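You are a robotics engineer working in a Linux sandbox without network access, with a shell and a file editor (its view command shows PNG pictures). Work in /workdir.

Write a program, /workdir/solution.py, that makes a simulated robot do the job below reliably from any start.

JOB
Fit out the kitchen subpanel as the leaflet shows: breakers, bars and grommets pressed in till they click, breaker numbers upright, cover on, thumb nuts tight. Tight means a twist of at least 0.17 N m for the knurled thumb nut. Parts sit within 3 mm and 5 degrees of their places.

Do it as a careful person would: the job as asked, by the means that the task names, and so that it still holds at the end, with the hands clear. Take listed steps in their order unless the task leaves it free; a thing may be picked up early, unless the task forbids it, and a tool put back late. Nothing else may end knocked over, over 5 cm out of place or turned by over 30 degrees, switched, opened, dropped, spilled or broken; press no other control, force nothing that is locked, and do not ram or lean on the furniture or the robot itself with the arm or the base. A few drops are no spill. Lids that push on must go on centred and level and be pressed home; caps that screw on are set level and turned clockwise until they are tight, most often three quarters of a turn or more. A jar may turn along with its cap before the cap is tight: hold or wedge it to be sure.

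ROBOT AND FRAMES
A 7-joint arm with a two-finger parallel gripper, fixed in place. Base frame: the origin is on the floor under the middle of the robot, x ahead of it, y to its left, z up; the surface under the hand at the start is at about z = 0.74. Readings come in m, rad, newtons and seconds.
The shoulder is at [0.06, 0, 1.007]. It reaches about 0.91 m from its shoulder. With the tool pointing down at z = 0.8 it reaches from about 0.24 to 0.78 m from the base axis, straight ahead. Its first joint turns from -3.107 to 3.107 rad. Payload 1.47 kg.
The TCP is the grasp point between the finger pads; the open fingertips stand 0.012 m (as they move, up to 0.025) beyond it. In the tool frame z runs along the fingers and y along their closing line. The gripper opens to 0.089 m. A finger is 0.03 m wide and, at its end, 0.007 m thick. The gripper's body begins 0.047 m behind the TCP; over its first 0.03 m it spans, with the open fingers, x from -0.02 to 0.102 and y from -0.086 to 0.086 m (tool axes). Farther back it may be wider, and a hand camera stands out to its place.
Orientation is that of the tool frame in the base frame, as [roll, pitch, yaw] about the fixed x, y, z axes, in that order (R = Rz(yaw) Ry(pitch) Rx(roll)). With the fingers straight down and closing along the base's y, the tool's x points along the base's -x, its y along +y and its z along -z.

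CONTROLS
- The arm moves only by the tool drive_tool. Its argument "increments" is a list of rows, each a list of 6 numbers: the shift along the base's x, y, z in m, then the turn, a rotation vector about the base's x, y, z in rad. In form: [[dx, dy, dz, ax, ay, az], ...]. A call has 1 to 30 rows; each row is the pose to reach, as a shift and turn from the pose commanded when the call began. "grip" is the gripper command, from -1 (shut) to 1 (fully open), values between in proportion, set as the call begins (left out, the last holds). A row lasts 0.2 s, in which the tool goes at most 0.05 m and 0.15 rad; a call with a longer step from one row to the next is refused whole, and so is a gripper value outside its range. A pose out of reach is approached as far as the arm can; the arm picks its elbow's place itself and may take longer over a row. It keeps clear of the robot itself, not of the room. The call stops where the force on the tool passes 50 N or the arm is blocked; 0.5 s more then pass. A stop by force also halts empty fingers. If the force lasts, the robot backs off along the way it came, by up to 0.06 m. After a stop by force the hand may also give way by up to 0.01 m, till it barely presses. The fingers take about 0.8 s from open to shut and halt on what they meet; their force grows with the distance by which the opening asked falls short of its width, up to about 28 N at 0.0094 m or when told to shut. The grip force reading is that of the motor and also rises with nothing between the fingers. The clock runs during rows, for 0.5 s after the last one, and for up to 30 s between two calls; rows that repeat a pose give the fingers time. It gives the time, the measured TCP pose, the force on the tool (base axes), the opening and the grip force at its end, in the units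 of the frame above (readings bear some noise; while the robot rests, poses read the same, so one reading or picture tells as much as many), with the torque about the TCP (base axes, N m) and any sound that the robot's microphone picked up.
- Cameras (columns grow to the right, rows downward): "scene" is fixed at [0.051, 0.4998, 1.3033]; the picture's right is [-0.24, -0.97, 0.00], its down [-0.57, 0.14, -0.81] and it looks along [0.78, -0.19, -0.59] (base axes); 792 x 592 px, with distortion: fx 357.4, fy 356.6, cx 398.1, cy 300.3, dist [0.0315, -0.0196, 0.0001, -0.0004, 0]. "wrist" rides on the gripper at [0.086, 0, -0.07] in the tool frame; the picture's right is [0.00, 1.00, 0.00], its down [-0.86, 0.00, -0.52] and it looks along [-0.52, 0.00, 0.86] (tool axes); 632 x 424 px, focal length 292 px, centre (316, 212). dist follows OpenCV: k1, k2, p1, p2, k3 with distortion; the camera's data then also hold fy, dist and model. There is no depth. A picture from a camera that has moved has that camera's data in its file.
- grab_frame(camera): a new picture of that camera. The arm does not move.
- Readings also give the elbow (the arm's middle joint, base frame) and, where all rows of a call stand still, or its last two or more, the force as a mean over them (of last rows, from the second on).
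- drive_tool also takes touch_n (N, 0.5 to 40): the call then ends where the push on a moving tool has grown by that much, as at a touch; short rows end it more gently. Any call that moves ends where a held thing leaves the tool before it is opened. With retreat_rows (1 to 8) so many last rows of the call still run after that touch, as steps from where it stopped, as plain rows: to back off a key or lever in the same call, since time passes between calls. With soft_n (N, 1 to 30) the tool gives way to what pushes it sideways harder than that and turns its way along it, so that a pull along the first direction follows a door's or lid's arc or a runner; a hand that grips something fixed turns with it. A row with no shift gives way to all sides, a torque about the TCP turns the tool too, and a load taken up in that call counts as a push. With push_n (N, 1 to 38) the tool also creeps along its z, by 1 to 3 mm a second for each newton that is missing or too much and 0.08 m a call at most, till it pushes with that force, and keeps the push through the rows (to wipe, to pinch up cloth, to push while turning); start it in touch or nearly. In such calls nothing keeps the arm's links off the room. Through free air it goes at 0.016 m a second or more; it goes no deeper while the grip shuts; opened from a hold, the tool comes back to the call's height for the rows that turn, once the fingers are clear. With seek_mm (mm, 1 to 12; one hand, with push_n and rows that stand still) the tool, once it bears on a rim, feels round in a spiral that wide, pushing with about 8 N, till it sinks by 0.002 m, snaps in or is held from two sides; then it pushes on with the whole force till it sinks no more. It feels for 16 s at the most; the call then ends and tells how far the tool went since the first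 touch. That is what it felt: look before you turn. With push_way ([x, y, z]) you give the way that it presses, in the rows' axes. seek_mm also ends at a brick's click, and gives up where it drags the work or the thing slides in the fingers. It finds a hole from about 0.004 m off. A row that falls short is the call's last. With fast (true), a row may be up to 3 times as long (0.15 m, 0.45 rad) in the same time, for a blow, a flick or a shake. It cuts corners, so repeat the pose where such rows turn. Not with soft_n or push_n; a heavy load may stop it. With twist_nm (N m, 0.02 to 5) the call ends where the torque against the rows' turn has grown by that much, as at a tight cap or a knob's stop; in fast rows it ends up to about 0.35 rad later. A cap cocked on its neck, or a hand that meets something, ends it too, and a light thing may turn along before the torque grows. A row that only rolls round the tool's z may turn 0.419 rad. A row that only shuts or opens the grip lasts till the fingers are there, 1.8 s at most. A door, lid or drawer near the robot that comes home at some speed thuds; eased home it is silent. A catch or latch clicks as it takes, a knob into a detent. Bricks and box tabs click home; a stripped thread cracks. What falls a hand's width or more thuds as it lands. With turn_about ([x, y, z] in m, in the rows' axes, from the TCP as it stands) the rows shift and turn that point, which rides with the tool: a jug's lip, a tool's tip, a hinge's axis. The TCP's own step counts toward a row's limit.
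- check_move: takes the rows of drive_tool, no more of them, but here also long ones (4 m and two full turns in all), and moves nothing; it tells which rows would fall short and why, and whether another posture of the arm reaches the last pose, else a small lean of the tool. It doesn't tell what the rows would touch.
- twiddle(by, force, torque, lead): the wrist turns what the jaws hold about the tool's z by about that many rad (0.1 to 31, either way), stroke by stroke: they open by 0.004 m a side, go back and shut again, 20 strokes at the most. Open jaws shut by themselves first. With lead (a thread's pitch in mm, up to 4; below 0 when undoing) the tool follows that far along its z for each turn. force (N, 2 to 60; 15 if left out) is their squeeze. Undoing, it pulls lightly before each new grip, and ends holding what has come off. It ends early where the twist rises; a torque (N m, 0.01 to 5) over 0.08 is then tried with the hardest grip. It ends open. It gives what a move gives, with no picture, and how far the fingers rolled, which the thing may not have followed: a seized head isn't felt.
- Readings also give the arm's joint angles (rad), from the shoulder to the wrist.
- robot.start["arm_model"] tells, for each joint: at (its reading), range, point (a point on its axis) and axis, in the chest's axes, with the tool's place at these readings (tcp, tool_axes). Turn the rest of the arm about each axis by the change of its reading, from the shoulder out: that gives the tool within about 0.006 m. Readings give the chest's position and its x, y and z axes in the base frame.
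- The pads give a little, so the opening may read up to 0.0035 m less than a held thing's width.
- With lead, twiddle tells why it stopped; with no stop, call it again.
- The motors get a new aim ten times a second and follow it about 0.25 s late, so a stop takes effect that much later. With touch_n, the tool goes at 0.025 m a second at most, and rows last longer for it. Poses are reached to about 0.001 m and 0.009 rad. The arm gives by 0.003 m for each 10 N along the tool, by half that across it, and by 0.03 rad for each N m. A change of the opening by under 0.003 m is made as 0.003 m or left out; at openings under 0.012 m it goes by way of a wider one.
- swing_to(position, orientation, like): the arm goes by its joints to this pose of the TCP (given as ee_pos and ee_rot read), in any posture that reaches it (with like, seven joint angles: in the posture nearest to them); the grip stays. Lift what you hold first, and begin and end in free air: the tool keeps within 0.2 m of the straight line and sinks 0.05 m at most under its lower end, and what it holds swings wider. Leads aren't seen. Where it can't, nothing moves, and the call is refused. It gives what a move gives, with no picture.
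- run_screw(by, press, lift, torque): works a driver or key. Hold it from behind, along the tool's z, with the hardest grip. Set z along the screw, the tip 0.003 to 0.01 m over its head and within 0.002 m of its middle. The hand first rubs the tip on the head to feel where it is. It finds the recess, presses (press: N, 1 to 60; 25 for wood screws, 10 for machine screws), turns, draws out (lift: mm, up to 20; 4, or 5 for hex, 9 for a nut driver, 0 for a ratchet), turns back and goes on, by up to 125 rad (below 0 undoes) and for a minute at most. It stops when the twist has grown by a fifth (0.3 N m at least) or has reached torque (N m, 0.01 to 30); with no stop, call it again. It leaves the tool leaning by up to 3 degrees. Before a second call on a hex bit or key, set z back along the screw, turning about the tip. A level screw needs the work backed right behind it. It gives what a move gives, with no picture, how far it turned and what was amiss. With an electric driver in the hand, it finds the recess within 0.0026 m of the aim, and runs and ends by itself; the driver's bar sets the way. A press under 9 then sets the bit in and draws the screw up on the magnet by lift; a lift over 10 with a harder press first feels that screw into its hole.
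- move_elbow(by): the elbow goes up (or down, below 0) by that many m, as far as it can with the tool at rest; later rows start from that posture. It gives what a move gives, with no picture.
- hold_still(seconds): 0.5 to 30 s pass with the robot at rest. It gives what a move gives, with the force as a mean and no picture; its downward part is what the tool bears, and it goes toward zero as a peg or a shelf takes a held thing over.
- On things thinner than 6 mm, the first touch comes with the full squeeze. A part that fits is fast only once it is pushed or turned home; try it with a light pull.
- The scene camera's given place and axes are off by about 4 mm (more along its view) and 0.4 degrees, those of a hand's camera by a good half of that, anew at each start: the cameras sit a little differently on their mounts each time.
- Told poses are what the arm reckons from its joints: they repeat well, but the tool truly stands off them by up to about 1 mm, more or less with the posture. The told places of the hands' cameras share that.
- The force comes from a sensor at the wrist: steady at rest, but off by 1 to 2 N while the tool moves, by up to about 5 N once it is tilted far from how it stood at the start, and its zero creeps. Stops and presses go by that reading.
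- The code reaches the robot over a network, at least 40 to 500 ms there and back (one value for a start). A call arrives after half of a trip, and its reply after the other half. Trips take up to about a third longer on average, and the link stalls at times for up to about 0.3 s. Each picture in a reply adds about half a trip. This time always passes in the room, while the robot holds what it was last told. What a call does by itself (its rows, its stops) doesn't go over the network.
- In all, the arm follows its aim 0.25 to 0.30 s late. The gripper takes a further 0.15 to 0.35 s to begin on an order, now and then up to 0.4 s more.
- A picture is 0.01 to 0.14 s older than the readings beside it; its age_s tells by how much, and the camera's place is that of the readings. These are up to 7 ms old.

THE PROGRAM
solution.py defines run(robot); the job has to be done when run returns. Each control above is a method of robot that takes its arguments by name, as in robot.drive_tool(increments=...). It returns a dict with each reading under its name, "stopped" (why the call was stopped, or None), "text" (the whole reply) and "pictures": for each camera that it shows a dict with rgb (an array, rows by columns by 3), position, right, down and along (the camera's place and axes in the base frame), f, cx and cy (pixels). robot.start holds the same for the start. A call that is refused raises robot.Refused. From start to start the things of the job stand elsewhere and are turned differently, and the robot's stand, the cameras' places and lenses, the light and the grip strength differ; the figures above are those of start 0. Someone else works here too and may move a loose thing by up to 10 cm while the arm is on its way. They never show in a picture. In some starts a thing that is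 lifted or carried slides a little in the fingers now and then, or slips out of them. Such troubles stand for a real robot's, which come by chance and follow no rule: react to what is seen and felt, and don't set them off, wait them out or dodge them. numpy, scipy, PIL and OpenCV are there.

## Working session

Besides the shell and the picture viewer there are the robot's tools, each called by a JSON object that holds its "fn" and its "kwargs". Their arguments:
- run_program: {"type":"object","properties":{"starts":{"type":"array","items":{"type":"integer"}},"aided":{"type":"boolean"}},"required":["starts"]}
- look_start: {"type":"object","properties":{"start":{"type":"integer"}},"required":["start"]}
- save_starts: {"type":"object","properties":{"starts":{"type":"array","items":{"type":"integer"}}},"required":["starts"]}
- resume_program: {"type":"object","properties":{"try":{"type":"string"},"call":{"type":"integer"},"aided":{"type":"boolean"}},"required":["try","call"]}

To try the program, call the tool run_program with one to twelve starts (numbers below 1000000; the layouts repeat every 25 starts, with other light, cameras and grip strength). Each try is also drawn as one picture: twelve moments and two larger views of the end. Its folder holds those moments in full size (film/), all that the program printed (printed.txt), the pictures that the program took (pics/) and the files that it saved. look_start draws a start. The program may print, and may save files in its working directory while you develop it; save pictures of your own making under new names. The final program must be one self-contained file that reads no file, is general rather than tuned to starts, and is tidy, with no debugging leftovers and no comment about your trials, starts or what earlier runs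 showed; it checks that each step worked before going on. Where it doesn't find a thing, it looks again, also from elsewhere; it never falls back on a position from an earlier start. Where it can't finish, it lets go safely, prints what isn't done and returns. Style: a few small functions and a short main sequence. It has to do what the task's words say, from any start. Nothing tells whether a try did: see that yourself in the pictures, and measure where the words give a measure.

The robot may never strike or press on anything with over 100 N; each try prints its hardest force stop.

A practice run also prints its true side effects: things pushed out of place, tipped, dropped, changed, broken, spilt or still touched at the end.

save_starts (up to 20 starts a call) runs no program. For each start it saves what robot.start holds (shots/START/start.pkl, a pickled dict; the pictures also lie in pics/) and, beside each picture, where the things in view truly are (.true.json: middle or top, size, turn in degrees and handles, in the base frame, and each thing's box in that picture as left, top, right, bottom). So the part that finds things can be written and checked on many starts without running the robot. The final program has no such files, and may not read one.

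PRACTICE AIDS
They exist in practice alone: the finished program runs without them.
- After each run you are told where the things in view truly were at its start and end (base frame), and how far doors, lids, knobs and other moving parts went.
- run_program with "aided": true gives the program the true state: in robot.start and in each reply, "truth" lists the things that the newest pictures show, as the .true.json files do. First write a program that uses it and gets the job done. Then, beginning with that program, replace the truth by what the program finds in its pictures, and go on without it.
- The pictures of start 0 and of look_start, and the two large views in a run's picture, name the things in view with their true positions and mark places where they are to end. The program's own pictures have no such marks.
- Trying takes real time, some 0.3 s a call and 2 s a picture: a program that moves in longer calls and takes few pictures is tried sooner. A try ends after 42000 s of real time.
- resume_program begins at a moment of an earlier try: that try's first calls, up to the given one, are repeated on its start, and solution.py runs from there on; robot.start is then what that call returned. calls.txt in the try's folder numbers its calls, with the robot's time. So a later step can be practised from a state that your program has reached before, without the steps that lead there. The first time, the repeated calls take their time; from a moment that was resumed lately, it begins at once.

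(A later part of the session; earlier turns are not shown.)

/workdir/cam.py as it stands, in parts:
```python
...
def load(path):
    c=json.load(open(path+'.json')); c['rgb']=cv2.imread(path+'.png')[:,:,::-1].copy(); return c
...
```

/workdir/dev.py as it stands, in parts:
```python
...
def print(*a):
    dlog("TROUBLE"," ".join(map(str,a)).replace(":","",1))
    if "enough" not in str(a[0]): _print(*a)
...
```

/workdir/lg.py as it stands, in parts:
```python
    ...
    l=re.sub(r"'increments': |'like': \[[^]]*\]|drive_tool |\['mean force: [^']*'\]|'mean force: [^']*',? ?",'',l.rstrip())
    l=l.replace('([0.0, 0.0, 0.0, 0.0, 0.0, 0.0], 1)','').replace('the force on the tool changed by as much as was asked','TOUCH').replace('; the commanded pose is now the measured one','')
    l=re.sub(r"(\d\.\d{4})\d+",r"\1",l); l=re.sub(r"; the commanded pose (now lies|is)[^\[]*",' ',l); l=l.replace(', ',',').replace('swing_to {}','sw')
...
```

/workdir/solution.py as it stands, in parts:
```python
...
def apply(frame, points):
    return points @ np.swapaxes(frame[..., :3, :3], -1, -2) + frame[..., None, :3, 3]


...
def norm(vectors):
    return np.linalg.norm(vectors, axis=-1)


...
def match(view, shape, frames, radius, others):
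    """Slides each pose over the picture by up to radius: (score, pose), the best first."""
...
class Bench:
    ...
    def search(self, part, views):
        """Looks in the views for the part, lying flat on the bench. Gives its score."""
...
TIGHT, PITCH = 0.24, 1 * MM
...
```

{"fn": "run_program", "kwargs": {"starts": [197,198,199,206,210,211,212,213,214,215,216,217]}}

```text
start 197: the program ran to its end; ended at 1257 s after 450 calls; force stops 0; side effects: none; picture: runs/022_start197/film.png
truly, at the start (base frame, m): steel panel cover middle [0.494, 0.139, 0.764], turned 133.0 degrees; grey double breaker middle [0.216, 0.504, 0.771], turned 176.0 degrees; red breaker middle [0.178, 0.687, 0.752], turned -101.0 degrees; blue breaker middle [0.293, 0.594, 0.752], turned -136.0 degrees; red breaker middle [0.112, 0.581, 0.752], turned 140.0 degrees; yellow breaker middle [0.082, 0.455, 0.771], turned -78.0 degrees; white neutral bar middle [0.566, 0.278, 0.747], turned -27.0 degrees; green ground bar middle [0.631, 0.171, 0.755], turned -45.0 degrees; cable grommet middle [0.721, 0.339, 0.748], turned 156.0 degrees; cable grommet middle [0.652, 0.222, 0.748], turned 152.0 degrees; knurled thumb nut middle [0.315, 0.746, 0.748], turned -104.0 degrees; knurled thumb nut middle [0.295, 0.678, 0.748], turned -142.0 degrees; subpanel leaflet middle [0.525, 0.553, 0.873], turned -44.0 degrees
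truly, at the end (base frame, m): steel panel cover middle [0.342, 0.35, 0.814], turned -45.0 degrees; grey double breaker middle [0.321, 0.407, 0.793], turned -45.0 degrees; red breaker middle [0.39, 0.338, 0.793], turned -45.0 degrees; blue breaker middle [0.371, 0.358, 0.793], turned -45.0 degrees; red breaker middle [0.351, 0.378, 0.793], turned -45.0 degrees; yellow breaker middle [0.41, 0.318, 0.793], turned -45.0 degrees; cable grommet middle [0.241, 0.326, 0.788], turned -45.0 degrees; cable grommet middle [0.319, 0.249, 0.788], turned 135.0 degrees; knurled thumb nut middle [0.383, 0.246, 0.813], turned -102.0 degrees; knurled thumb nut middle [0.239, 0.39, 0.813], turned 90.0 degrees; subpanel leaflet middle [0.525, 0.553, 0.873], turned -44.0 degrees
right grommet: the grip missed

start 198: the program ran to its end; ended at 1181 s after 391 calls; force stops 0; side effects: none; picture: runs/022_start198/film.png
truly, at the start (base frame, m): steel panel cover middle [0.385, -0.033, 0.764], turned -90.0 degrees; grey double breaker middle [0.617, 0.547, 0.771], turned -36.0 degrees; red breaker middle [0.341, 0.442, 0.771], turned -106.0 degrees; blue breaker middle [0.338, 0.555, 0.752], turned 61.0 degrees; red breaker middle [0.505, 0.57, 0.752], turned 74.0 degrees; yellow breaker middle [0.358, 0.501, 0.771], turned -95.0 degrees; white neutral bar middle [0.579, 0.047, 0.747], turned 169.0 degrees; green ground bar middle [0.651, -0.046, 0.747], turned 95.0 degrees; cable grommet middle [0.552, 0.102, 0.748], turned 18.0 degrees; cable grommet middle [0.722, -0.007, 0.748], turned 106.0 degrees; knurled thumb nut middle [0.597, 0.312, 0.748], turned -107.0 degrees; knurled thumb nut middle [0.576, 0.257, 0.748], turned 172.0 degrees
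truly, at the end (base frame, m): steel panel cover middle [0.44, 0.255, 0.814], turned -90.0 degrees; grey double breaker middle [0.465, 0.311, 0.793], turned -90.0 degrees; red breaker middle [0.465, 0.213, 0.793], turned -90.0 degrees; blue breaker middle [0.465, 0.241, 0.793], turned -90.0 degrees; red breaker middle [0.465, 0.269, 0.793], turned -90.0 degrees; yellow breaker middle [0.465, 0.185, 0.793], turned -90.0 degrees; cable grommet middle [0.352, 0.2, 0.788], turned 90.0 degrees; cable grommet middle [0.352, 0.31, 0.788], turned 90.0 degrees; knurled thumb nut middle [0.395, 0.153, 0.813], turned 112.0 degrees; knurled thumb nut middle [0.395, 0.357, 0.813], turned 58.0 degrees; subpanel leaflet middle [0.75, 0.264, 0.873], turned -86.0 degrees

start 199: the program ran to its end; ended at 1129 s after 416 calls; force stops 0; side effects: none; picture: runs/022_start199/film.png
truly, at the start (base frame, m): steel panel cover middle [0.435, -0.083, 0.764], turned -90.0 degrees; grey double breaker middle [0.555, 0.474, 0.771], turned -23.0 degrees; red breaker middle [0.694, 0.498, 0.752], turned 24.0 degrees; blue breaker middle [0.353, 0.386, 0.752], turned -137.0 degrees; red breaker middle [0.517, 0.39, 0.771], turned -107.0 degrees; yellow breaker middle [0.341, 0.498, 0.752], turned -44.0 degrees; white neutral bar middle [0.604, -0.198, 0.747], turned 110.0 degrees; green ground bar middle [0.648, -0.086, 0.747], turned 4.0 degrees; cable grommet middle [0.562, -0.016, 0.748], turned -15.0 degrees; cable grommet middle [0.572, -0.071, 0.748], turned 11.0 degrees; knurled thumb nut middle [0.37, 0.124, 0.748], turned 116.0 degrees; knurled thumb nut middle [0.437, 0.392, 0.748], turned 143.0 degrees; chrome bell cover middle [0.4, -0.3,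 0.758], turned -90.0 degrees; chrome bell cover middle [0.49, -0.3, 0.758], turned -90.0 degrees; brass bonnet nut middle [0.4, -0.375, 0.747], turned -90.0 degrees; brass bonnet nut middle [0.48, -0.375, 0.747], turned -90.0 degrees
truly, at the end (base frame, m): steel panel cover middle [0.49, 0.205, 0.814], turned -90.0 degrees; grey double breaker middle [0.515, 0.261, 0.793], turned -90.0 degrees; red breaker middle [0.515, 0.219, 0.793], turned -90.0 degrees; blue breaker middle [0.515, 0.191, 0.793], turned -90.0 degrees; red breaker middle [0.515, 0.163, 0.793], turned -90.0 degrees; yellow breaker middle [0.515, 0.135, 0.793], turned -89.0 degrees; cable grommet middle [0.402, 0.26, 0.788], turned 90.0 degrees; cable grommet middle [0.401, 0.15, 0.788], turned 90.0 degrees; knurled thumb nut middle [0.445, 0.103, 0.813], turned 128.0 degrees; knurled thumb nut middle [0.445, 0.307, 0.813], turned 95.0 degrees; subpanel leaflet middle [0.756, 0.218, 0.873], turned -87.0 degrees

start 206: the program ran to its end; ended at 1278 s after 445 calls; force stops 0; side effects: none; picture: runs/022_start206/film.png
truly, at the start (base frame, m): steel panel cover middle [0.437, 0.178, 0.764], turned -45.0 degrees; grey double breaker middle [0.053, 0.501, 0.771], turned -125.0 degrees; red breaker middle [0.195, 0.682, 0.752], turned 69.0 degrees; blue breaker middle [0.077, 0.736, 0.752], turned 0.0 degrees; red breaker middle [-0.005, 0.636, 0.752], turned -19.0 degrees; yellow breaker middle [0.13, 0.578, 0.752], turned -36.0 degrees; white neutral bar middle [0.265, 0.604, 0.747], turned -44.0 degrees; green ground bar middle [0.586, 0.307, 0.755], turned -53.0 degrees; cable grommet middle [0.512, 0.311, 0.748], turned 142.0 degrees; cable grommet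 middle [0.639, 0.189, 0.748], turned -114.0 degrees; knurled thumb nut middle [0.421, 0.455, 0.748], turned 47.0 degrees; knurled thumb nut middle [0.317, 0.76, 0.748], turned -168.0 degrees; chrome bell cover middle [0.566, 0.0, 0.758], turned -45.0 degrees; chrome bell cover middle [0.629, 0.064, 0.758], turned -45.0 degrees; subpanel leaflet middle [0.504, 0.581, 0.873], turned -44.0 degrees
truly, at the end (base frame, m): steel panel cover middle [0.272, 0.421, 0.814], turned -45.0 degrees; grey double breaker middle [0.25, 0.478, 0.793], turned -45.0 degrees; red breaker middle [0.32, 0.409, 0.793], turned -45.0 degrees; blue breaker middle [0.3, 0.429, 0.793], turned -45.0 degrees; red breaker middle [0.28, 0.448, 0.793], turned -45.0 degrees; yellow breaker middle [0.339, 0.389, 0.793], turned -45.0 degrees; cable grommet middle [0.171, 0.397, 0.788], turned -45.0 degrees; cable grommet middle [0.248, 0.319, 0.788], turned -45.0 degrees; knurled thumb nut middle [0.312, 0.317, 0.813], turned 29.0 degrees; knurled thumb nut middle [0.168, 0.461, 0.813], turned -106.0 degrees; subpanel leaflet middle [0.504, 0.581, 0.873], turned -44.0 degrees

start 210: the program ran to its end; ended at 1785 s after 650 calls; force stops 0; side effects: none; picture: runs/022_start210/film.png
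truly, at the start (base frame, m): steel panel cover middle [0.489, -0.102, 0.764], turned 95.0 degrees; grey double breaker middle [0.659, 0.452, 0.771], turned -74.0 degrees; red breaker middle [0.396, 0.319, 0.752], turned -136.0 degrees; blue breaker middle [0.449, 0.554, 0.752], turned -44.0 degrees; red breaker middle [0.529, 0.407, 0.752], turned -134.0 degrees; yellow breaker middle [0.375, 0.437, 0.752], turned 68.0 degrees; white neutral bar middle [0.688, 0.156, 0.747], turned -92.0 degrees; green ground bar middle [0.732, -0.049, 0.747], turned 36.0 degrees; cable grommet middle [0.684, 0.075, 0.748], turned 39.0 degrees; cable grommet middle [0.671, -0.133, 0.748], turned -61.0 degrees; knurled thumb nut middle [0.588, 0.523, 0.748], turned 93.0 degrees; knurled thumb nut middle [0.421, 0.177, 0.748], turned -26.0 degrees; subpanel leaflet middle [0.838, 0.232, 0.873], turned -84.0 degrees
truly, at the end (base frame, m): steel panel cover middle [0.54, 0.205, 0.814], turned -90.0 degrees; grey double breaker middle [0.565, 0.261, 0.793], turned -90.0 degrees; red breaker middle [0.565, 0.163, 0.793], turned -90.0 degrees; blue breaker middle [0.565, 0.191, 0.793], turned -90.0 degrees; red breaker middle [0.565, 0.219, 0.793], turned -90.0 degrees; yellow breaker middle [0.565, 0.135, 0.793], turned -90.0 degrees; cable grommet middle [0.452, 0.26, 0.788], turned 90.0 degrees; cable grommet middle [0.452, 0.15, 0.788], turned 90.0 degrees; knurled thumb nut middle [0.495, 0.307, 0.813], turned 163.0 degrees; knurled thumb nut middle [0.495, 0.103, 0.813], turned -15.0 degrees; subpanel leaflet middle [0.838, 0.232, 0.873], turned -84.0 degrees
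blue breaker: it slipped out of the fingers
white bar: it slipped out of the fingers
left nut: the grip missed
right nut: it slipped out of the fingers
right nut: it slipped out of the fingers
right nut: it slipped out of the fingers

start 211: the program ran to its end; ended at 1180 s after 443 calls; force stops 0; side effects: none; picture: runs/022_start211/film.png
truly, at the start (base frame, m): steel panel cover middle [0.437, 0.249, 0.764], turned -45.0 degrees; grey double breaker middle [0.155, 0.41, 0.771], turned -138.0 degrees; red breaker middle [0.019, 0.604, 0.752], turned 20.0 degrees; blue breaker middle [0.051, 0.774, 0.752], turned 64.0 degrees; red breaker middle [0.225, 0.688, 0.752], turned -54.0 degrees; yellow breaker middle [0.098, 0.679, 0.752], turned 93.0 degrees; white neutral bar middle [0.55, 0.368, 0.747], turned 44.0 degrees; green ground bar middle [0.485, 0.431, 0.747], turned -127.0 degrees; cable grommet middle [0.69, 0.415, 0.748], turned -48.0 degrees; cable grommet middle [0.407, 0.558, 0.748], turned -30.0 degrees; knurled thumb nut middle [0.311, 0.649, 0.748], turned 120.0 degrees; knurled thumb nut middle [0.214, 0.8, 0.748], turned 135.0 degrees
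truly, at the end (base frame, m): steel panel cover middle [0.272, 0.492, 0.814], turned -45.0 degrees; grey double breaker middle [0.25, 0.549, 0.793], turned -45.0 degrees; red breaker middle [0.32, 0.479, 0.793], turned -45.0 degrees; blue breaker middle [0.3, 0.499, 0.793], turned -45.0 degrees; red breaker middle [0.28, 0.519, 0.793], turned -45.0 degrees; yellow breaker middle [0.339, 0.46, 0.793], turned -45.0 degrees; cable grommet middle [0.171, 0.468, 0.788], turned -45.0 degrees; cable grommet middle [0.248, 0.39, 0.788], turned -45.0 degrees; knurled thumb nut middle [0.312, 0.388, 0.813], turned -63.0 degrees; knurled thumb nut middle [0.168, 0.532, 0.813], turned 132.0 degrees; subpanel leaflet middle [0.487, 0.689, 0.873], turned -50.0 degrees

start 212: the program ran to its end; ended at 1476 s after 549 calls; force stops 0; side effects: none; picture: runs/022_start212/film.png
truly, at the start (base frame, m): steel panel cover middle [0.435, -0.083, 0.764], turned -90.0 degrees; grey double breaker middle [0.506, 0.423, 0.771], turned -97.0 degrees; red breaker middle [0.369, 0.37, 0.771], turned -105.0 degrees; blue breaker middle [0.405, 0.534, 0.752], turned -27.0 degrees; red breaker middle [0.353, 0.225, 0.752], turned -176.0 degrees; yellow breaker middle [0.388, 0.436, 0.752], turned 82.0 degrees; white neutral bar middle [0.688, -0.143, 0.747], turned -118.0 degrees; green ground bar middle [0.593, -0.021, 0.747], turned -68.0 degrees; cable grommet middle [0.619, 0.256, 0.748], turned -81.0 degrees; cable grommet middle [0.611, 0.165, 0.748], turned -96.0 degrees; knurled thumb nut middle [0.639, 0.483, 0.748], turned 110.0 degrees; knurled thumb nut middle [0.623, 0.352, 0.748], turned -76.0 degrees; chrome bell cover middle [0.49, -0.3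, 0.758], turned -90.0 degrees; chrome bell cover middle [0.4, -0.3, 0.758], turned -90.0 degrees; brass bonnet nut middle [0.48, -0.375, 0.747], turned -90.0 degrees; ribbed spout collar middle [0.57, -0.365, 0.755], turned -90.0 degrees
truly, at the end (base frame, m): steel panel cover middle [0.49, 0.206, 0.814], turned -90.0 degrees; grey double breaker middle [0.515, 0.261, 0.793], turned -90.0 degrees; red breaker middle [0.515, 0.163, 0.793], turned -90.0 degrees; blue breaker middle [0.515, 0.191, 0.793], turned -90.0 degrees; red breaker middle [0.515, 0.219, 0.793], turned -90.0 degrees; yellow breaker middle [0.515, 0.135, 0.793], turned -90.0 degrees; cable grommet middle [0.402, 0.15, 0.788], turned -90.0 degrees; cable grommet middle [0.402, 0.26, 0.788], turned -90.0 degrees; knurled thumb nut middle [0.445, 0.103, 0.813], turned 31.0 degrees; knurled thumb nut middle [0.445, 0.307, 0.813], turned 119.0 degrees; subpanel leaflet middle [0.769, 0.205, 0.873], turned -90.0 degrees
yellow breaker: it slipped out of the fingers
yellow breaker: it slipped out of the fingers
yellow breaker: it slipped out of the fingers
green bar: it slipped out of the fingers

start 213: the program ran to its end; ended at 1555 s after 610 calls; force stops 0; side effects: none; picture: runs/022_start213/film.png
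truly, at the start (base frame, m): steel panel cover middle [0.284, -0.402, 0.764], turned -135.0 degrees; grey double breaker middle [0.79, -0.171, 0.771], turned -48.0 degrees; red breaker middle [0.631, 0.025, 0.752], turned 63.0 degrees; blue breaker middle [0.717, 0.093, 0.752], turned -97.0 degrees; red breaker middle [0.783, -0.061, 0.752], turned 123.0 degrees; yellow breaker middle [0.67, -0.112, 0.752], turned 2.0 degrees; white neutral bar middle [0.396, -0.193, 0.747], turned -138.0 degrees; green ground bar middle [0.428, -0.514, 0.747], turned 119.0 degrees; cable grommet middle [0.37, -0.605, 0.748], turned -113.0 degrees; cable grommet middle [0.475, -0.46, 0.748], turned -104.0 degrees; knurled thumb nut middle [0.719, -0.23, 0.748], turned 20.0 degrees; knurled thumb nut middle [0.515, -0.08, 0.748], turned 56.0 degrees
truly, at the end (base frame, m): steel panel cover middle [0.527, -0.237, 0.814], turned -135.0 degrees; grey double breaker middle [0.584, -0.215, 0.793], turned -135.0 degrees; red breaker middle [0.554, -0.245, 0.793], turned -135.0 degrees; blue breaker middle [0.535, -0.264, 0.793], turned -135.0 degrees; red breaker middle [0.515, -0.284, 0.793], turned -135.0 degrees; yellow breaker middle [0.495, -0.304, 0.793], turned -135.0 degrees; cable grommet middle [0.425, -0.213, 0.788], turned 45.0 degrees; cable grommet middle [0.503, -0.135, 0.788], turned 45.0 degrees; knurled thumb nut middle [0.567, -0.133, 0.813], turned -123.0 degrees; knurled thumb nut middle [0.423, -0.277, 0.813], turned 20.0 degrees; subpanel leaflet middle [0.689, -0.508, 0.873], turned -129.0 degrees
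grey breaker: it is not where it was
blue breaker: it slipped out of the fingers
left grommet: it slipped out of the fingers
left grommet: it slipped out of the fingers
right grommet: it slipped out of the fingers
left nut: it slipped out of the fingers
left nut: it slipped out of the fingers

start 214: the program ran to its end; ended at 1543 s after 615 calls; force stops 0; side effects: none; picture: runs/022_start214/film.png
truly, at the start (base frame, m): steel panel cover middle [0.408, 0.206, 0.764], turned -36.0 degrees; grey double breaker middle [0.062, 0.527, 0.771], turned 159.0 degrees; red breaker middle [0.202, 0.767, 0.752], turned -73.0 degrees; blue breaker middle [0.108, 0.749, 0.752], turned -5.0 degrees; red breaker middle [0.13, 0.605, 0.752], turned 50.0 degrees; yellow breaker middle [0.037, 0.704, 0.752], turned -80.0 degrees; white neutral bar middle [0.671, 0.294, 0.747], turned -162.0 degrees; green ground bar middle [0.592, 0.353, 0.747], turned -26.0 degrees; cable grommet middle [0.468, 0.371, 0.748], turned -28.0 degrees; cable grommet middle [0.569, 0.261, 0.748], turned 138.0 degrees; knurled thumb nut middle [0.111, 0.411, 0.748], turned 149.0 degrees; knurled thumb nut middle [0.008, 0.573, 0.748], turned -28.0 degrees; chrome bell cover middle [0.629, 0.064, 0.758], turned -45.0 degrees; chrome bell cover middle [0.566, 0.0, 0.758], turned -45.0 degrees; subpanel leaflet middle [0.456, 0.626, 0.873], turned -51.0 degrees
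truly, at the end (base frame, m): steel panel cover middle [0.273, 0.421, 0.814], turned -45.0 degrees; grey double breaker middle [0.25, 0.478, 0.793], turned -45.0 degrees; red breaker middle [0.32, 0.409, 0.793], turned -45.0 degrees; blue breaker middle [0.3, 0.429, 0.793], turned -45.0 degrees; red breaker middle [0.28, 0.448, 0.793], turned -45.0 degrees; yellow breaker middle [0.339, 0.389, 0.793], turned -45.0 degrees; cable grommet middle [0.248, 0.319, 0.788], turned -45.0 degrees; cable grommet middle [0.171, 0.397, 0.788], turned -45.0 degrees; knurled thumb nut middle [0.312, 0.317, 0.813], turned -15.0 degrees; knurled thumb nut middle [0.168, 0.461, 0.813], turned 41.0 degrees; subpanel leaflet middle [0.456, 0.626, 0.873], turned -51.0 degrees
grey breaker: something is in the way of the fingers
left red breaker: it slipped out of the fingers
right red breaker: it slipped out of the fingers
white bar: it slipped out of the fingers
white bar: it slipped out of the fingers
white bar: it slipped out of the fingers
right nut: it slipped out of the fingers

start 215: the program ran to its end; ended at 1218 s after 457 calls; force stops 0; side effects: none; picture: runs/022_start215/film.png
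truly, at the start (base frame, m): steel panel cover middle [0.385, -0.233, 0.764], turned -90.0 degrees; grey double breaker middle [0.566, 0.265, 0.771], turned 128.0 degrees; red breaker middle [0.293, 0.15, 0.752], turned 6.0 degrees; blue breaker middle [0.489, 0.4, 0.752], turned 22.0 degrees; red breaker middle [0.723, 0.328, 0.752], turned -118.0 degrees; yellow breaker middle [0.397, 0.236, 0.752], turned 79.0 degrees; white neutral bar middle [0.529, -0.258, 0.747], turned -82.0 degrees; green ground bar middle [0.639, -0.26, 0.747], turned -50.0 degrees; cable grommet middle [0.48, 0.22, 0.748], turned 95.0 degrees; cable grommet middle [0.642, -0.329, 0.748], turned -168.0 degrees; knurled thumb nut middle [0.57, 0.138, 0.748], turned 13.0 degrees; knurled thumb nut middle [0.379, 0.334, 0.748], turned 10.0 degrees; subpanel leaflet middle [0.741, 0.029, 0.873], turned -92.0 degrees; chrome bell cover middle [0.44, -0.45, 0.758], turned -90.0 degrees; chrome bell cover middle [0.35, -0.45, 0.758], turned -90.0 degrees
truly, at the end (base frame, m): steel panel cover middle [0.441, 0.055, 0.814], turned -90.0 degrees; grey double breaker middle [0.465, 0.111, 0.793], turned -90.0 degrees; red breaker middle [0.465, 0.013, 0.793], turned -90.0 degrees; blue breaker middle [0.465, 0.041, 0.793], turned -90.0 degrees; red breaker middle [0.465, 0.069, 0.793], turned -90.0 degrees; yellow breaker middle [0.465, -0.015, 0.793], turned -90.0 degrees; cable grommet middle [0.351, 0.0, 0.788], turned -90.0 degrees; cable grommet middle [0.352, 0.11, 0.788], turned -90.0 degrees; knurled thumb nut middle [0.395, -0.047, 0.813], turned 0.0 degrees; knurled thumb nut middle [0.395, 0.157, 0.813], turned 32.0 degrees; subpanel leaflet middle [0.741, 0.029, 0.873], turned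 -92.0 degrees
left red breaker: the grip missed

start 216: the program ran to its end; ended at 1168 s after 399 calls; force stops 0; side effects: none; picture: runs/022_start216/film.png
truly, at the start (base frame, m): steel panel cover middle [0.435, -0.083, 0.764], turned -90.0 degrees; grey double breaker middle [0.51, 0.459, 0.771], turned 52.0 degrees; red breaker middle [0.32, 0.365, 0.752], turned -178.0 degrees; blue breaker middle [0.484, 0.552, 0.752], turned 44.0 degrees; red breaker middle [0.346, 0.217, 0.752], turned 3.0 degrees; yellow breaker middle [0.371, 0.492, 0.771], turned -111.0 degrees; white neutral bar middle [0.626, -0.137, 0.747], turned -136.0 degrees; green ground bar middle [0.593, -0.045, 0.747], turned 158.0 degrees; cable grommet middle [0.616, 0.067, 0.748], turned 128.0 degrees; cable grommet middle [0.615, 0.241, 0.748], turned -88.0 degrees; knurled thumb nut middle [0.595, 0.434, 0.748], turned 73.0 degrees; knurled thumb nut middle [0.443, 0.366, 0.748], turned -68.0 degrees; subpanel leaflet middle [0.767, 0.271, 0.873], turned -88.0 degrees
truly, at the end (base frame, m): steel panel cover middle [0.49, 0.205, 0.814], turned -90.0 degrees; grey double breaker middle [0.515, 0.261, 0.793], turned -90.0 degrees; red breaker middle [0.515, 0.163, 0.793], turned -90.0 degrees; blue breaker middle [0.515, 0.191, 0.793], turned -90.0 degrees; red breaker middle [0.515, 0.219, 0.793], turned -90.0 degrees; yellow breaker middle [0.515, 0.135, 0.793], turned -90.0 degrees; cable grommet middle [0.402, 0.15, 0.788], turned 90.0 degrees; cable grommet middle [0.402, 0.26, 0.788], turned -90.0 degrees; knurled thumb nut middle [0.445, 0.307, 0.813], turned 30.0 degrees; knurled thumb nut middle [0.445, 0.103, 0.813], turned 16.0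 degrees; subpanel leaflet middle [0.767, 0.271, 0.873], turned -88.0 degrees

start 217: the program ran to its end; ended at 1251 s after 424 calls; force stops 0; side effects: none; picture: runs/022_start217/film.png
truly, at the start (base frame, m): steel panel cover middle [0.437, 0.178, 0.764], turned -45.0 degrees; grey double breaker middle [0.067, 0.515, 0.771], turned 179.0 degrees; red breaker middle [0.139, 0.33, 0.771], turned 45.0 degrees; blue breaker middle [0.058, 0.688, 0.752], turned -66.0 degrees; red breaker middle [0.115, 0.628, 0.752], turned 125.0 degrees; yellow breaker middle [-0.002, 0.448, 0.752], turned -138.0 degrees; white neutral bar middle [0.694, 0.379, 0.747], turned -26.0 degrees; green ground bar middle [0.663, 0.27, 0.747], turned 30.0 degrees; cable grommet middle [0.588, 0.373, 0.748], turned 3.0 degrees; cable grommet middle [0.584, 0.297, 0.748], turned 71.0 degrees; knurled thumb nut middle [0.276, 0.585, 0.748], turned -65.0 degrees; knurled thumb nut middle [0.163, 0.543, 0.748], turned 162.0 degrees; subpanel leaflet middle [0.397, 0.662, 0.873], turned -43.0 degrees
truly, at the end (base frame, m): steel panel cover middle [0.271, 0.421, 0.814], turned -45.0 degrees; grey double breaker middle [0.25, 0.478, 0.793], turned -45.0 degrees; red breaker middle [0.32, 0.409, 0.793], turned -45.0 degrees; blue breaker middle [0.3, 0.429, 0.793], turned -45.0 degrees; red breaker middle [0.28, 0.448, 0.793], turned -45.0 degrees; yellow breaker middle [0.339, 0.389, 0.793], turned -45.0 degrees; cable grommet middle [0.171, 0.397, 0.788], turned 135.0 degrees; cable grommet middle [0.248, 0.319, 0.788], turned -45.0 degrees; knurled thumb nut middle [0.312, 0.317, 0.813], turned 131.0 degrees; knurled thumb nut middle [0.168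, 0.461, 0.813], turned 103.0 degrees; subpanel leaflet middle [0.397, 0.662, 0.873], turned -43.0 degrees
```

```bash
cd /workdir && export OMP_NUM_THREADS=1 OPENBLAS_NUM_THREADS=1 && cp solution.py old/final_b.py && mkdir -p old/c11 && cp p[1-9]_*.py old/c11/ && cat t27.py && python3 t27.py 022 197 198 199 206 210 211 212 213 214 215 216 217; grep -n -i "twiddle" runs/022_start197/calls.txt | cut -c1-200 | head; tail -3 runs/022_start197/calls.txt | cut -c1-200; cat runs/022_start197/printed.txt | head
```

```text
# list of pictures of a final run, with camera place in the panel frame; sheet of last record view before the cover
from fv import *
o=[]
for s in sys.argv[2:]:
    b,d=fbench(f'{sys.argv[1]}_start{s}'); V=fviews(d,b.mount,tint=b.tint); I=inverse(b.panel); rec=[]
    for n,v in V.items():
        t=apply(I,v.onto(v.eye+v.camera[:3,2],b.panel[2,3])[None])[0]
        if norm(t[:2]-[.03,-.07])<.012 and v.eye[2]>1.03: rec.append(n)
    sc=[confirm([V[n]],COVER,b.panel@b.parts[9].seat,[],floating(MM,.01))[0] for n in rec]
    k=max(i for i,n in enumerate(rec) if sc[i]<sc[-1]-.12); v=V[rec[k]]; fit_upto(b,9); r=[]
    for p in b.parts[5:7]:
        score,f=confirm([v],p.shape,p.frame,b.things(p),floating(2*MM,.03)); r.append((round(score,2),(offset(p.frame,f)*1e3).round(1).tolist()))
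    print(s,rec[k],r)
    g=grid(np.arange(110,-110,-.7)*MM,np.arange(-130,130,.7)*MM,[.045])[:,[1,0,2]].reshape(315,-1,3)
    im=sample(bgr(v,g=.7),v.project(apply(b.panel,g))); cv2.putText(im,str(s),(5,20),0,.6,(0,0,255),2); o.append(im)
sheet(o,4)
197 401 [(np.float64(0.41), [1.6, 1.3, 1.1, 16.4, -35.4, -21.0]), (np.float64(0.33), [-0.2, 0.2, -1.6, -14.9, 23.1, 1.6])]
198 377 [(np.float64(0.41), [0.0, -0.6, 0.5, -0.0, -13.3, 4.7]), (np.float64(0.4), [1.0, -1.3, -0.8, -18.1, -20.1, -10.9])]
199 388 [(np.float64(0.47), [-0.9, 0.4, 0.2, -10.4, 21.6, 5.1]), (np.float64(0.4), [-0.5, 0.4, 1.9, 5.7, 38.4, -1.8])]
206 405 [(np.float64(0.35), [-1.9, -1.4, -0.3, -51.3, 49.6, -3.8]), (np.float64(0.39), [-0.9, -0.8, -1.8, -26.9, 45.2, 4.1])]
210 507 [(np.float64(0.4), [0.2, 0.1, -0.0, -3.7, -11.3, 1.4]), (np.float64(0.29), [1.0, -0.5, 0.8, -7.8, -9.9, -4.6])]
211 412 [(np.float64(0.45), [1.0, -0.0, 0.4, -7.3, -13.7, 0.2]), (np.float64(0.45), [0.6, 0.8, -1.2, 45.8, -20.1, 10.2])]
212 526 [(np.float64(0.44), [-2.8, 0.6, -0.1, 8.3, 84.3, -10.2]), (np.float64(0.32), [-0.5, -0.1, -2.6, 0.8, 21.2, -1.2])]
213 489 [(np.float64(0.31), [-0.2, -0.3, 0.7, -18.5, 1.5, 10.9]), (np.float64(0.38), [0.3, -0.4, -0.8, -25.9, -18.6, -7.4])]
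214 542 [(np.float64(0.31), [-0.4, 0.2, -0.0, -8.2, 14.6, -0.4]), (np.float64(0.21), [2.4, 1.9, -0.7, 56.9, -52.0, -3.0])]
215 445 [(np.float64(0.51), [-2.2, 0.3, 0.9, -4.4, 33.0, -3.2]), (np.float64(0.24), [2.0, -0.6, 0.1, -21.3, -34.7, -2.7])]
216 382 [(np.float64(0.49), [-0.5, 0.2, -0.3, -6.2, 20.2, 1.9]), (np.float64(0.34), [-0.2, -0.7, -0.5, -18.7, 25.0, 1.7])]
217 396 [(np.float64(0.42), [-0.4, 0.6, -0.9, 13.5, -5.8, -11.6]), (np.float64(0.29), [0.9, 0.4, -0.8, 19.5, -26.6, -5.8])]
397:397 893.5 s twiddle
399:399 945.4 s twiddle
401:401 997.6 s twiddle
403:403 1014.4 s twiddle
439:439 1132.2 s twiddle
441:441 1184.4 s twiddle
443:443 1236.6 s twiddle
445:445 1250.7 s twiddle
448 1254.8 s drive_tool
449 1256.7 s swing_to
450 1256.8 s grab_frame
right grommet: the grip missed
```

View /workdir/v/a.png

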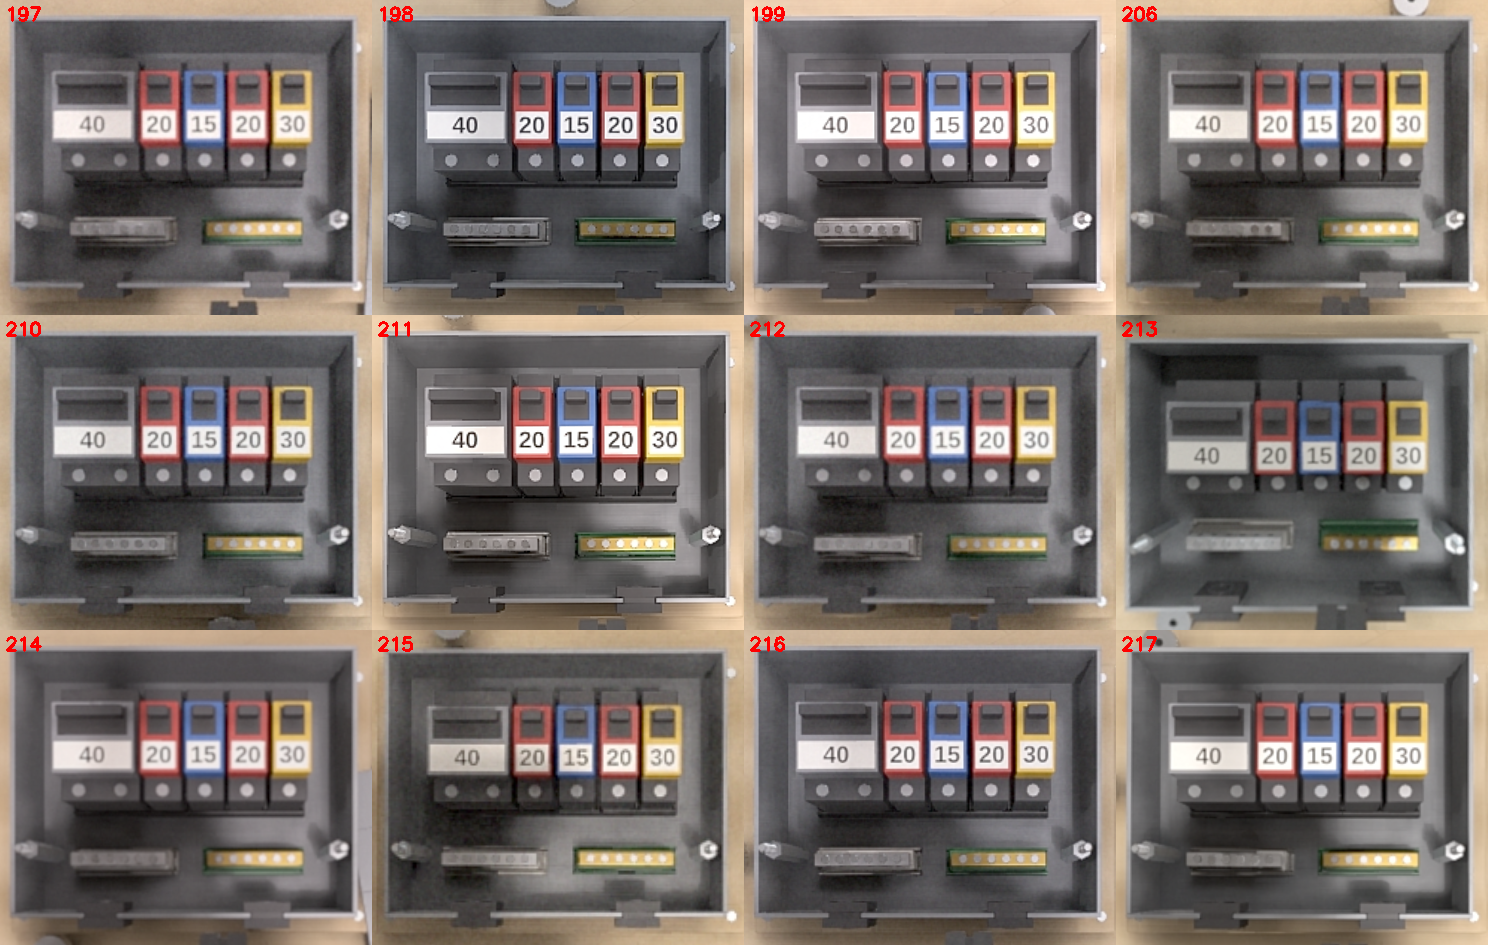

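View /workdir/runs/022_start214/film.png

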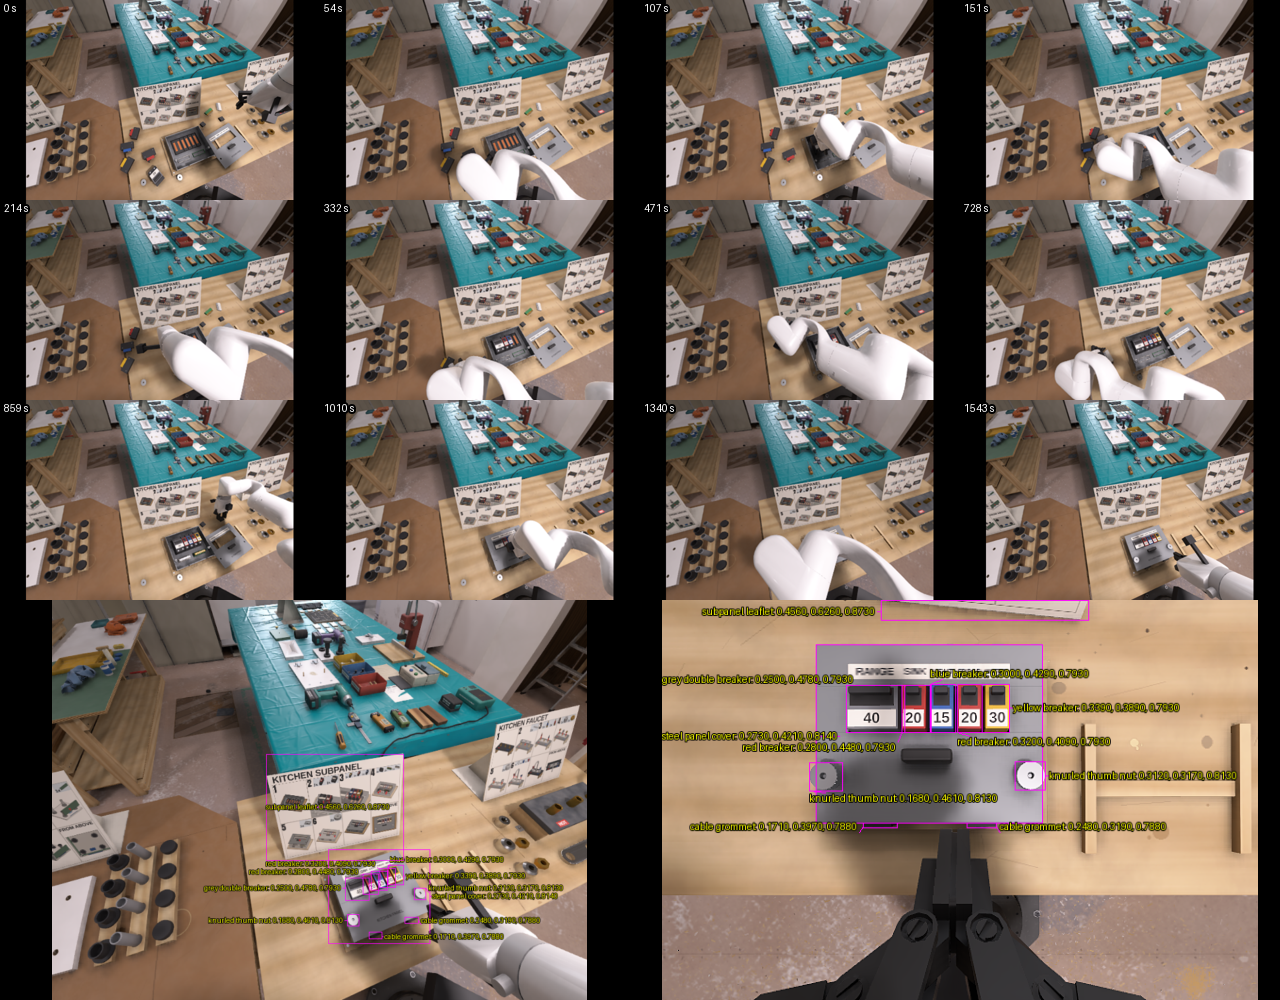

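```bash
cd /workdir && cat runs/022_*/printed.txt | sed 's/^[a-z ]*: //' | sort | uniq -c; grep -c slipped runs/022_*/printed.txt | grep -v ":0"; grep -n -i -E "open\(|pickle|truth|trial|debug|start [0-9]|TODO" solution.py; grep -n "#" solution.py | cut -c1-140; cmp solution.py runs/022_start214/solution.py && echo same; grep -h TORQUE runs/0*/log.txt | cut -c1-150 | sed 's/the commanded.*one//' | tail -6
```

```text
      1 it is not where it was
     21 it slipped out of the fingers
      1 something is in the way of the fingers
      3 the grip missed
runs/022_start210/printed.txt:5
runs/022_start212/printed.txt:4
runs/022_start213/printed.txt:6
runs/022_start214/printed.txt:6
460:        trials = gone + spread * random.normal(size=(700, len(gone)))
461:        trials[0] = gone
462:        index = np.clip(np.rint(4 * trials @ rates.T + width // 2), 0, width - 1).astype(int)
463:        gone = trials[np.argmax(blur[np.arange(len(rates)), index].mean(1) - 0.004 * (trials ** 2).sum(1))]
33:# ---------------------------------------------------------------- poses
75:# ---------------------------------------------------------------- shapes
176:              sharp=0)  # the cover's rest, in the panel's frame
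179:# Zones to keep out of, in the panel's frame: the kits on either side, the room that the leaflet
180:# may take till it has been seen, and the layer in which loose things lie.
239:# ---------------------------------------------------------------- seeing
557:    edges += 0.14 * (shape is NUT and frame[2, 2] < -0.7)  # the rim of the hub is too faint to count in full
644:# ---------------------------------------------------------------- moving
646:MAST = np.array([-0.115, 0.157])  # the upright on the robot's own stand, which the arm keeps away from
812:# ---------------------------------------------------------------- knowing where things are
1043:# ---------------------------------------------------------------- choosing grips and places
1048:# How far the fingertips may be beside the middle of a block, and beyond it.
1299:# ---------------------------------------------------------------- handling parts
1302:# Shifts (x, y) to try, one after the other, when a part lands on the rim of its place.
same
TORQUE right nut stopped in row 3: the torque grew by the amount asked;  -0.007 [0.08, -0.02, -0.08]
TORQUE left nut stopped in row 16: the torque grew by the amount asked;  -0.146 [0.09, 0.27, -0.02]
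TORQUE left nut stopped in row 25: the torque grew by the amount asked;  -0.234 [0.04, -0.18, -0.04]
TORQUE right nut stopped in row 3: the torque grew by the amount asked;  -0.005 [0.04, -0.23, -0.03]
TORQUE left nut stopped in row 3: the torque grew by the amount asked;  -0.006 [0.2, -0.11, 0.03]
TORQUE right nut stopped in row 18: the torque grew by the amount asked;  -0.166 [0.28, -0.12, -0.01]
```

```bash
cd /workdir && export OMP_NUM_THREADS=1 OPENBLAS_NUM_THREADS=1 && cat > t43.py <<'E'
from lib import *
import re
for d in sorted(glob.glob('runs/'+sys.argv[1])):
    if not os.path.exists(d+'/log.txt'): continue
    T=open(d+'/log.txt').read().split('\n'); 
    if not any(l.startswith('TORQUE') for l in T): continue
    L=pickle.load(open(d+'/log.pkl','rb')); PIC={l[1]:l for l in L if l[0]=='pic'}; panel=[l for l in L if l[0]=='state'][0][1]; n=0
    tight=re.search(r'TIGHT, PITCH = ([\d.]+)',open(d+'/solution.py').read()); o=[]
    for l in T:
        m=re.match(r'(\d+) ',l)
        if m: n=int(m.group(1))
        if l.startswith('TORQUE'):
            c=apply(panel,np.array([[-.102 if 'left' in l else .102,-.045,.072]]))[0]
            y=[[t['yaw'] for t in PIC[k][4] or [] if 'thumb' in t['name'] and norm(t['centre']-c)<.01] for k in (max(k for k in PIC if k<n),min(k for k in PIC if k>n))]
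            o.append((re.search(r'(-?[\d.]+) \[',l).group(1),'stop' if 'grew' in l else 'NOSTOP',*[a[0] if a else None for a in y]))
    print(d[5:],tight and tight.group(1),o)
E
python3 t43.py '0*'; grep -h "twiddle" runs/021_start172/log.txt | cut -c1-420 | sed -n '3,4p;8p'
```

```text
016_start51 0.24 [('-0.004', 'stop', None, None), ('0.0', 'stop', None, None)]
016_start52 0.24 [('-0.003', 'stop', 110.0, 109.0), ('-0.294', 'NOSTOP', -92.0, -93.0)]
016_start56 0.24 [('-0.216', 'stop', -13.0, -13.0)]
016_start59 0.24 [('-0.003', 'stop', -137.0, -138.0), ('-0.298', 'NOSTOP', -69.0, -70.0)]
016_start60 0.24 [('-0.188', 'stop', 18.0, 18.0), ('-0.01', 'stop', -35.0, -36.0)]
016_start63 0.24 [('-0.019', 'stop', 28.0, 28.0)]
016_start65 0.24 [('-0.144', 'stop', 74.0, 67.0), ('-0.007', 'stop', -26.0, -26.0)]
016_start66 0.24 [('-0.146', 'stop', 20.0, 20.0)]
016_start67 0.24 [('-0.234', 'stop', 106.0, 106.0), ('-0.005', 'stop', 137.0, 137.0)]
016_start72 0.24 [('-0.006', 'stop', 128.0, 127.0), ('-0.166', 'stop', -100.0, -100.0)]
612 twiddle {'by': 12.57, 'force': 20, 'torque': 0.24, 'lead': 1.0} t 1694.7 [0.2387, 0.3902, 0.8336] F [-0.4, 0.0, 0.3] M [0.0, -0.08, 0.0] w 0.0383 0.1   ['fingers rolled: 12.566', 'strokes: 6']
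614 twiddle {'by': 12.57, 'force': 20, 'torque': 0.24, 'lead': 1.0} t 1708.8 [0.2388, 0.3901, 0.8335] F [-0.4, -0.1, 0.1] M [0.03, -0.08, 0.0] w 0.0383 0.1  the twist at the wrist rose to the torque asked for ['fingers rolled: 0.157', 'strokes: 2']
666 twiddle {'by': 12.57, 'force': 20, 'torque': 0.24, 'lead': 1.0} t 1990.1 [0.3838, 0.2463, 0.8323] F [-0.4, 0.2, 0.5] M [-0.02, -0.07, 0.0] w 0.038 0.0  the twist at the wrist rose to the torque asked for ['fingers rolled: 0.017', 'strokes: 2']
```

```bash
cd /workdir && export OMP_NUM_THREADS=1 OPENBLAS_NUM_THREADS=1 && grep -n -E "twiddle|TORQUE|twist_nm" runs/016_start65/log.txt | sed 's/{[^}]*}//; s/the commanded pose is now the measured one//g' | cut -c1-260; echo; python3 - <<'E'
import glob,re,collections
R=[]
for f in sorted(glob.glob('runs/0[12]*/log.txt')):
    for l in open(f):
        if ' twiddle ' in l and 'twist' in l and "'torque': 0.24" in l:
            R.append((float(re.search(r'fingers rolled: (-?[\d.]+)',l).group(1)),int(re.search(r'strokes: (\d+)',l).group(1)),re.search(r' w [\d.]+ [\d.-]+ +(.*?) \[',l).group(1)))
print(len(R),collections.Counter(r[2] for r in R)); print(sorted(r[:2] for r in R))
E
grep -l -i crack runs/*/log.txt | head; ls *.md notes* 2>/dev/null
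```

```text
1003:668 twiddle  t 1364.5 [0.395, 0.1571, 0.8389] F [-0.3, -1.1, 0.5] M [0.17, -0.04, 0.02] w 0.0384 0.0   ['fingers rolled: 12.566', 'strokes: 6']
1006:670 twiddle  t 1416.7 [0.395, 0.1566, 0.8363] F [-0.2, -1.1, 0.4] M [0.17, 0.0, 0.03] w 0.0379 0.1   ['fingers rolled: 12.566', 'strokes: 6']
1009:672 twiddle  t 1476.1 [0.3952, 0.1568, 0.8326] F [-0.5, -0.8, 0.6] M [0.11, -0.06, 0.03] w 0.0379 0.0  the twist at the wrist rose to the torque asked for ['fingers rolled: 12.217', 'strokes: 7']
1052:701 twiddle  t 1579.6 [0.3943, -0.0473, 0.837] F [-0.1, -1.2, 0.5] M [0.17, -0.01, 0.04] w 0.0404 0.1   ['fingers rolled: 12.566', 'strokes: 6']
1055:703 twiddle  t 1632.4 [0.3952, -0.047, 0.8355] F [-0.4, -2.1, 0.6] M [0.3, -0.05, 0.03] w 0.0404 0.0   ['fingers rolled: 12.566', 'strokes: 6']
1058:705 twiddle  t 1684.7 [0.3956, -0.0471, 0.8337] F [-0.3, -1.7, 0.5] M [0.24, -0.04, 0.04] w 0.0404 0.0   ['fingers rolled: 12.566', 'strokes: 6']
1061:707 twiddle  t 1698.6 [0.3958, -0.0476, 0.8336] F [-0.3, -1.5, 0.6] M [0.22, -0.04, 0.04] w 0.0379 0.1  the twist at the wrist rose to the torque asked for ['fingers rolled: 0.175', 'strokes: 2']
1074:718 drive_tool  t 1722.1 [0.3949, 0.1569, 0.8355] F [-0.1, -1.4, 0.7] M [0.5, 0.12, 0.11] w 0.0248 27.7  stopped in row 17: the torque grew by the amount asked;  
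1075:TORQUE left nut stopped in row 17: the torque grew by the amount asked;  -0.144 [0.5, 0.12, 0.11]
1084:727 drive_tool  t 1738.2 [0.395, -0.047, 0.8355] F [-0.2, -1.0, 0.5] M [0.08, -0.02, -0.08] w 0.0268 27.4  stopped in row 3: the torque grew by the amount asked;  
1085:TORQUE right nut stopped in row 3: the torque grew by the amount asked;  -0.007 [0.08, -0.02, -0.08]

96 Counter({'the twist at the wrist rose to the torque asked for': 96})
[(0.0, 2), (0.017, 2), (0.017, 2), (0.017, 2), (0.017, 2), (0.017, 2), (0.017, 2), (0.017, 2), (0.017, 2), (0.017, 2), (0.017, 2), (0.017, 2), (0.017, 2), (0.017, 2), (0.017, 2), (0.017, 2), (0.017, 2), (0.017, 2), (0.035, 2), (0.035, 2), (0.122, 2), (0.157, 2), (0.157, 2), (0.175, 2), (0.175, 2), (0.175, 2), (0.175, 2), (0.175, 2), (0.175, 2), (0.175, 2), (0.175, 2), (0.175, 2), (0.175, 2), (0.175, 2), (0.175, 2), (0.175, 2), (0.175, 2), (0.175, 2), (0.175, 2), (0.175, 2), (0.175, 2), (0.175, 2), (0.192, 2), (0.192, 2), (0.192, 2), (0.192, 2), (0.262, 2), (0.297, 2), (0.332, 2), (0.349, 2), (0.349, 2), (0.349, 2), (0.349, 2), (0.367, 2), (0.367, 2), (0.367, 2), (0.367, 2), (0.454, 2), (0.471, 2), (0.489, 2), (0.628, 2), (0.628, 2), (0.628, 2), (0.82, 2), (0.89, 2), (0.942, 2), (1.1, 3), (5.114, 4), (11.833, 6), (11.886, 7), (11.903, 7), (11.921, 6), (11.921, 6), (11.921, 7), (12.008, 6), (12.025, 6), (12.06, 7), (12.06, 7), (12.06, 7), (12.06, 7), (12.06, 7), (12.078, 7), (12.078, 7), (12.078, 7), (12.095, 7), (12.095, 9), (12.217, 7), (12.217, 7), (12.217, 7), (12.217, 7), (12.217, 7), (12.217, 7), (12.217, 7), (12.217, 7), (12.217, 7), (12.322, 7)]
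```

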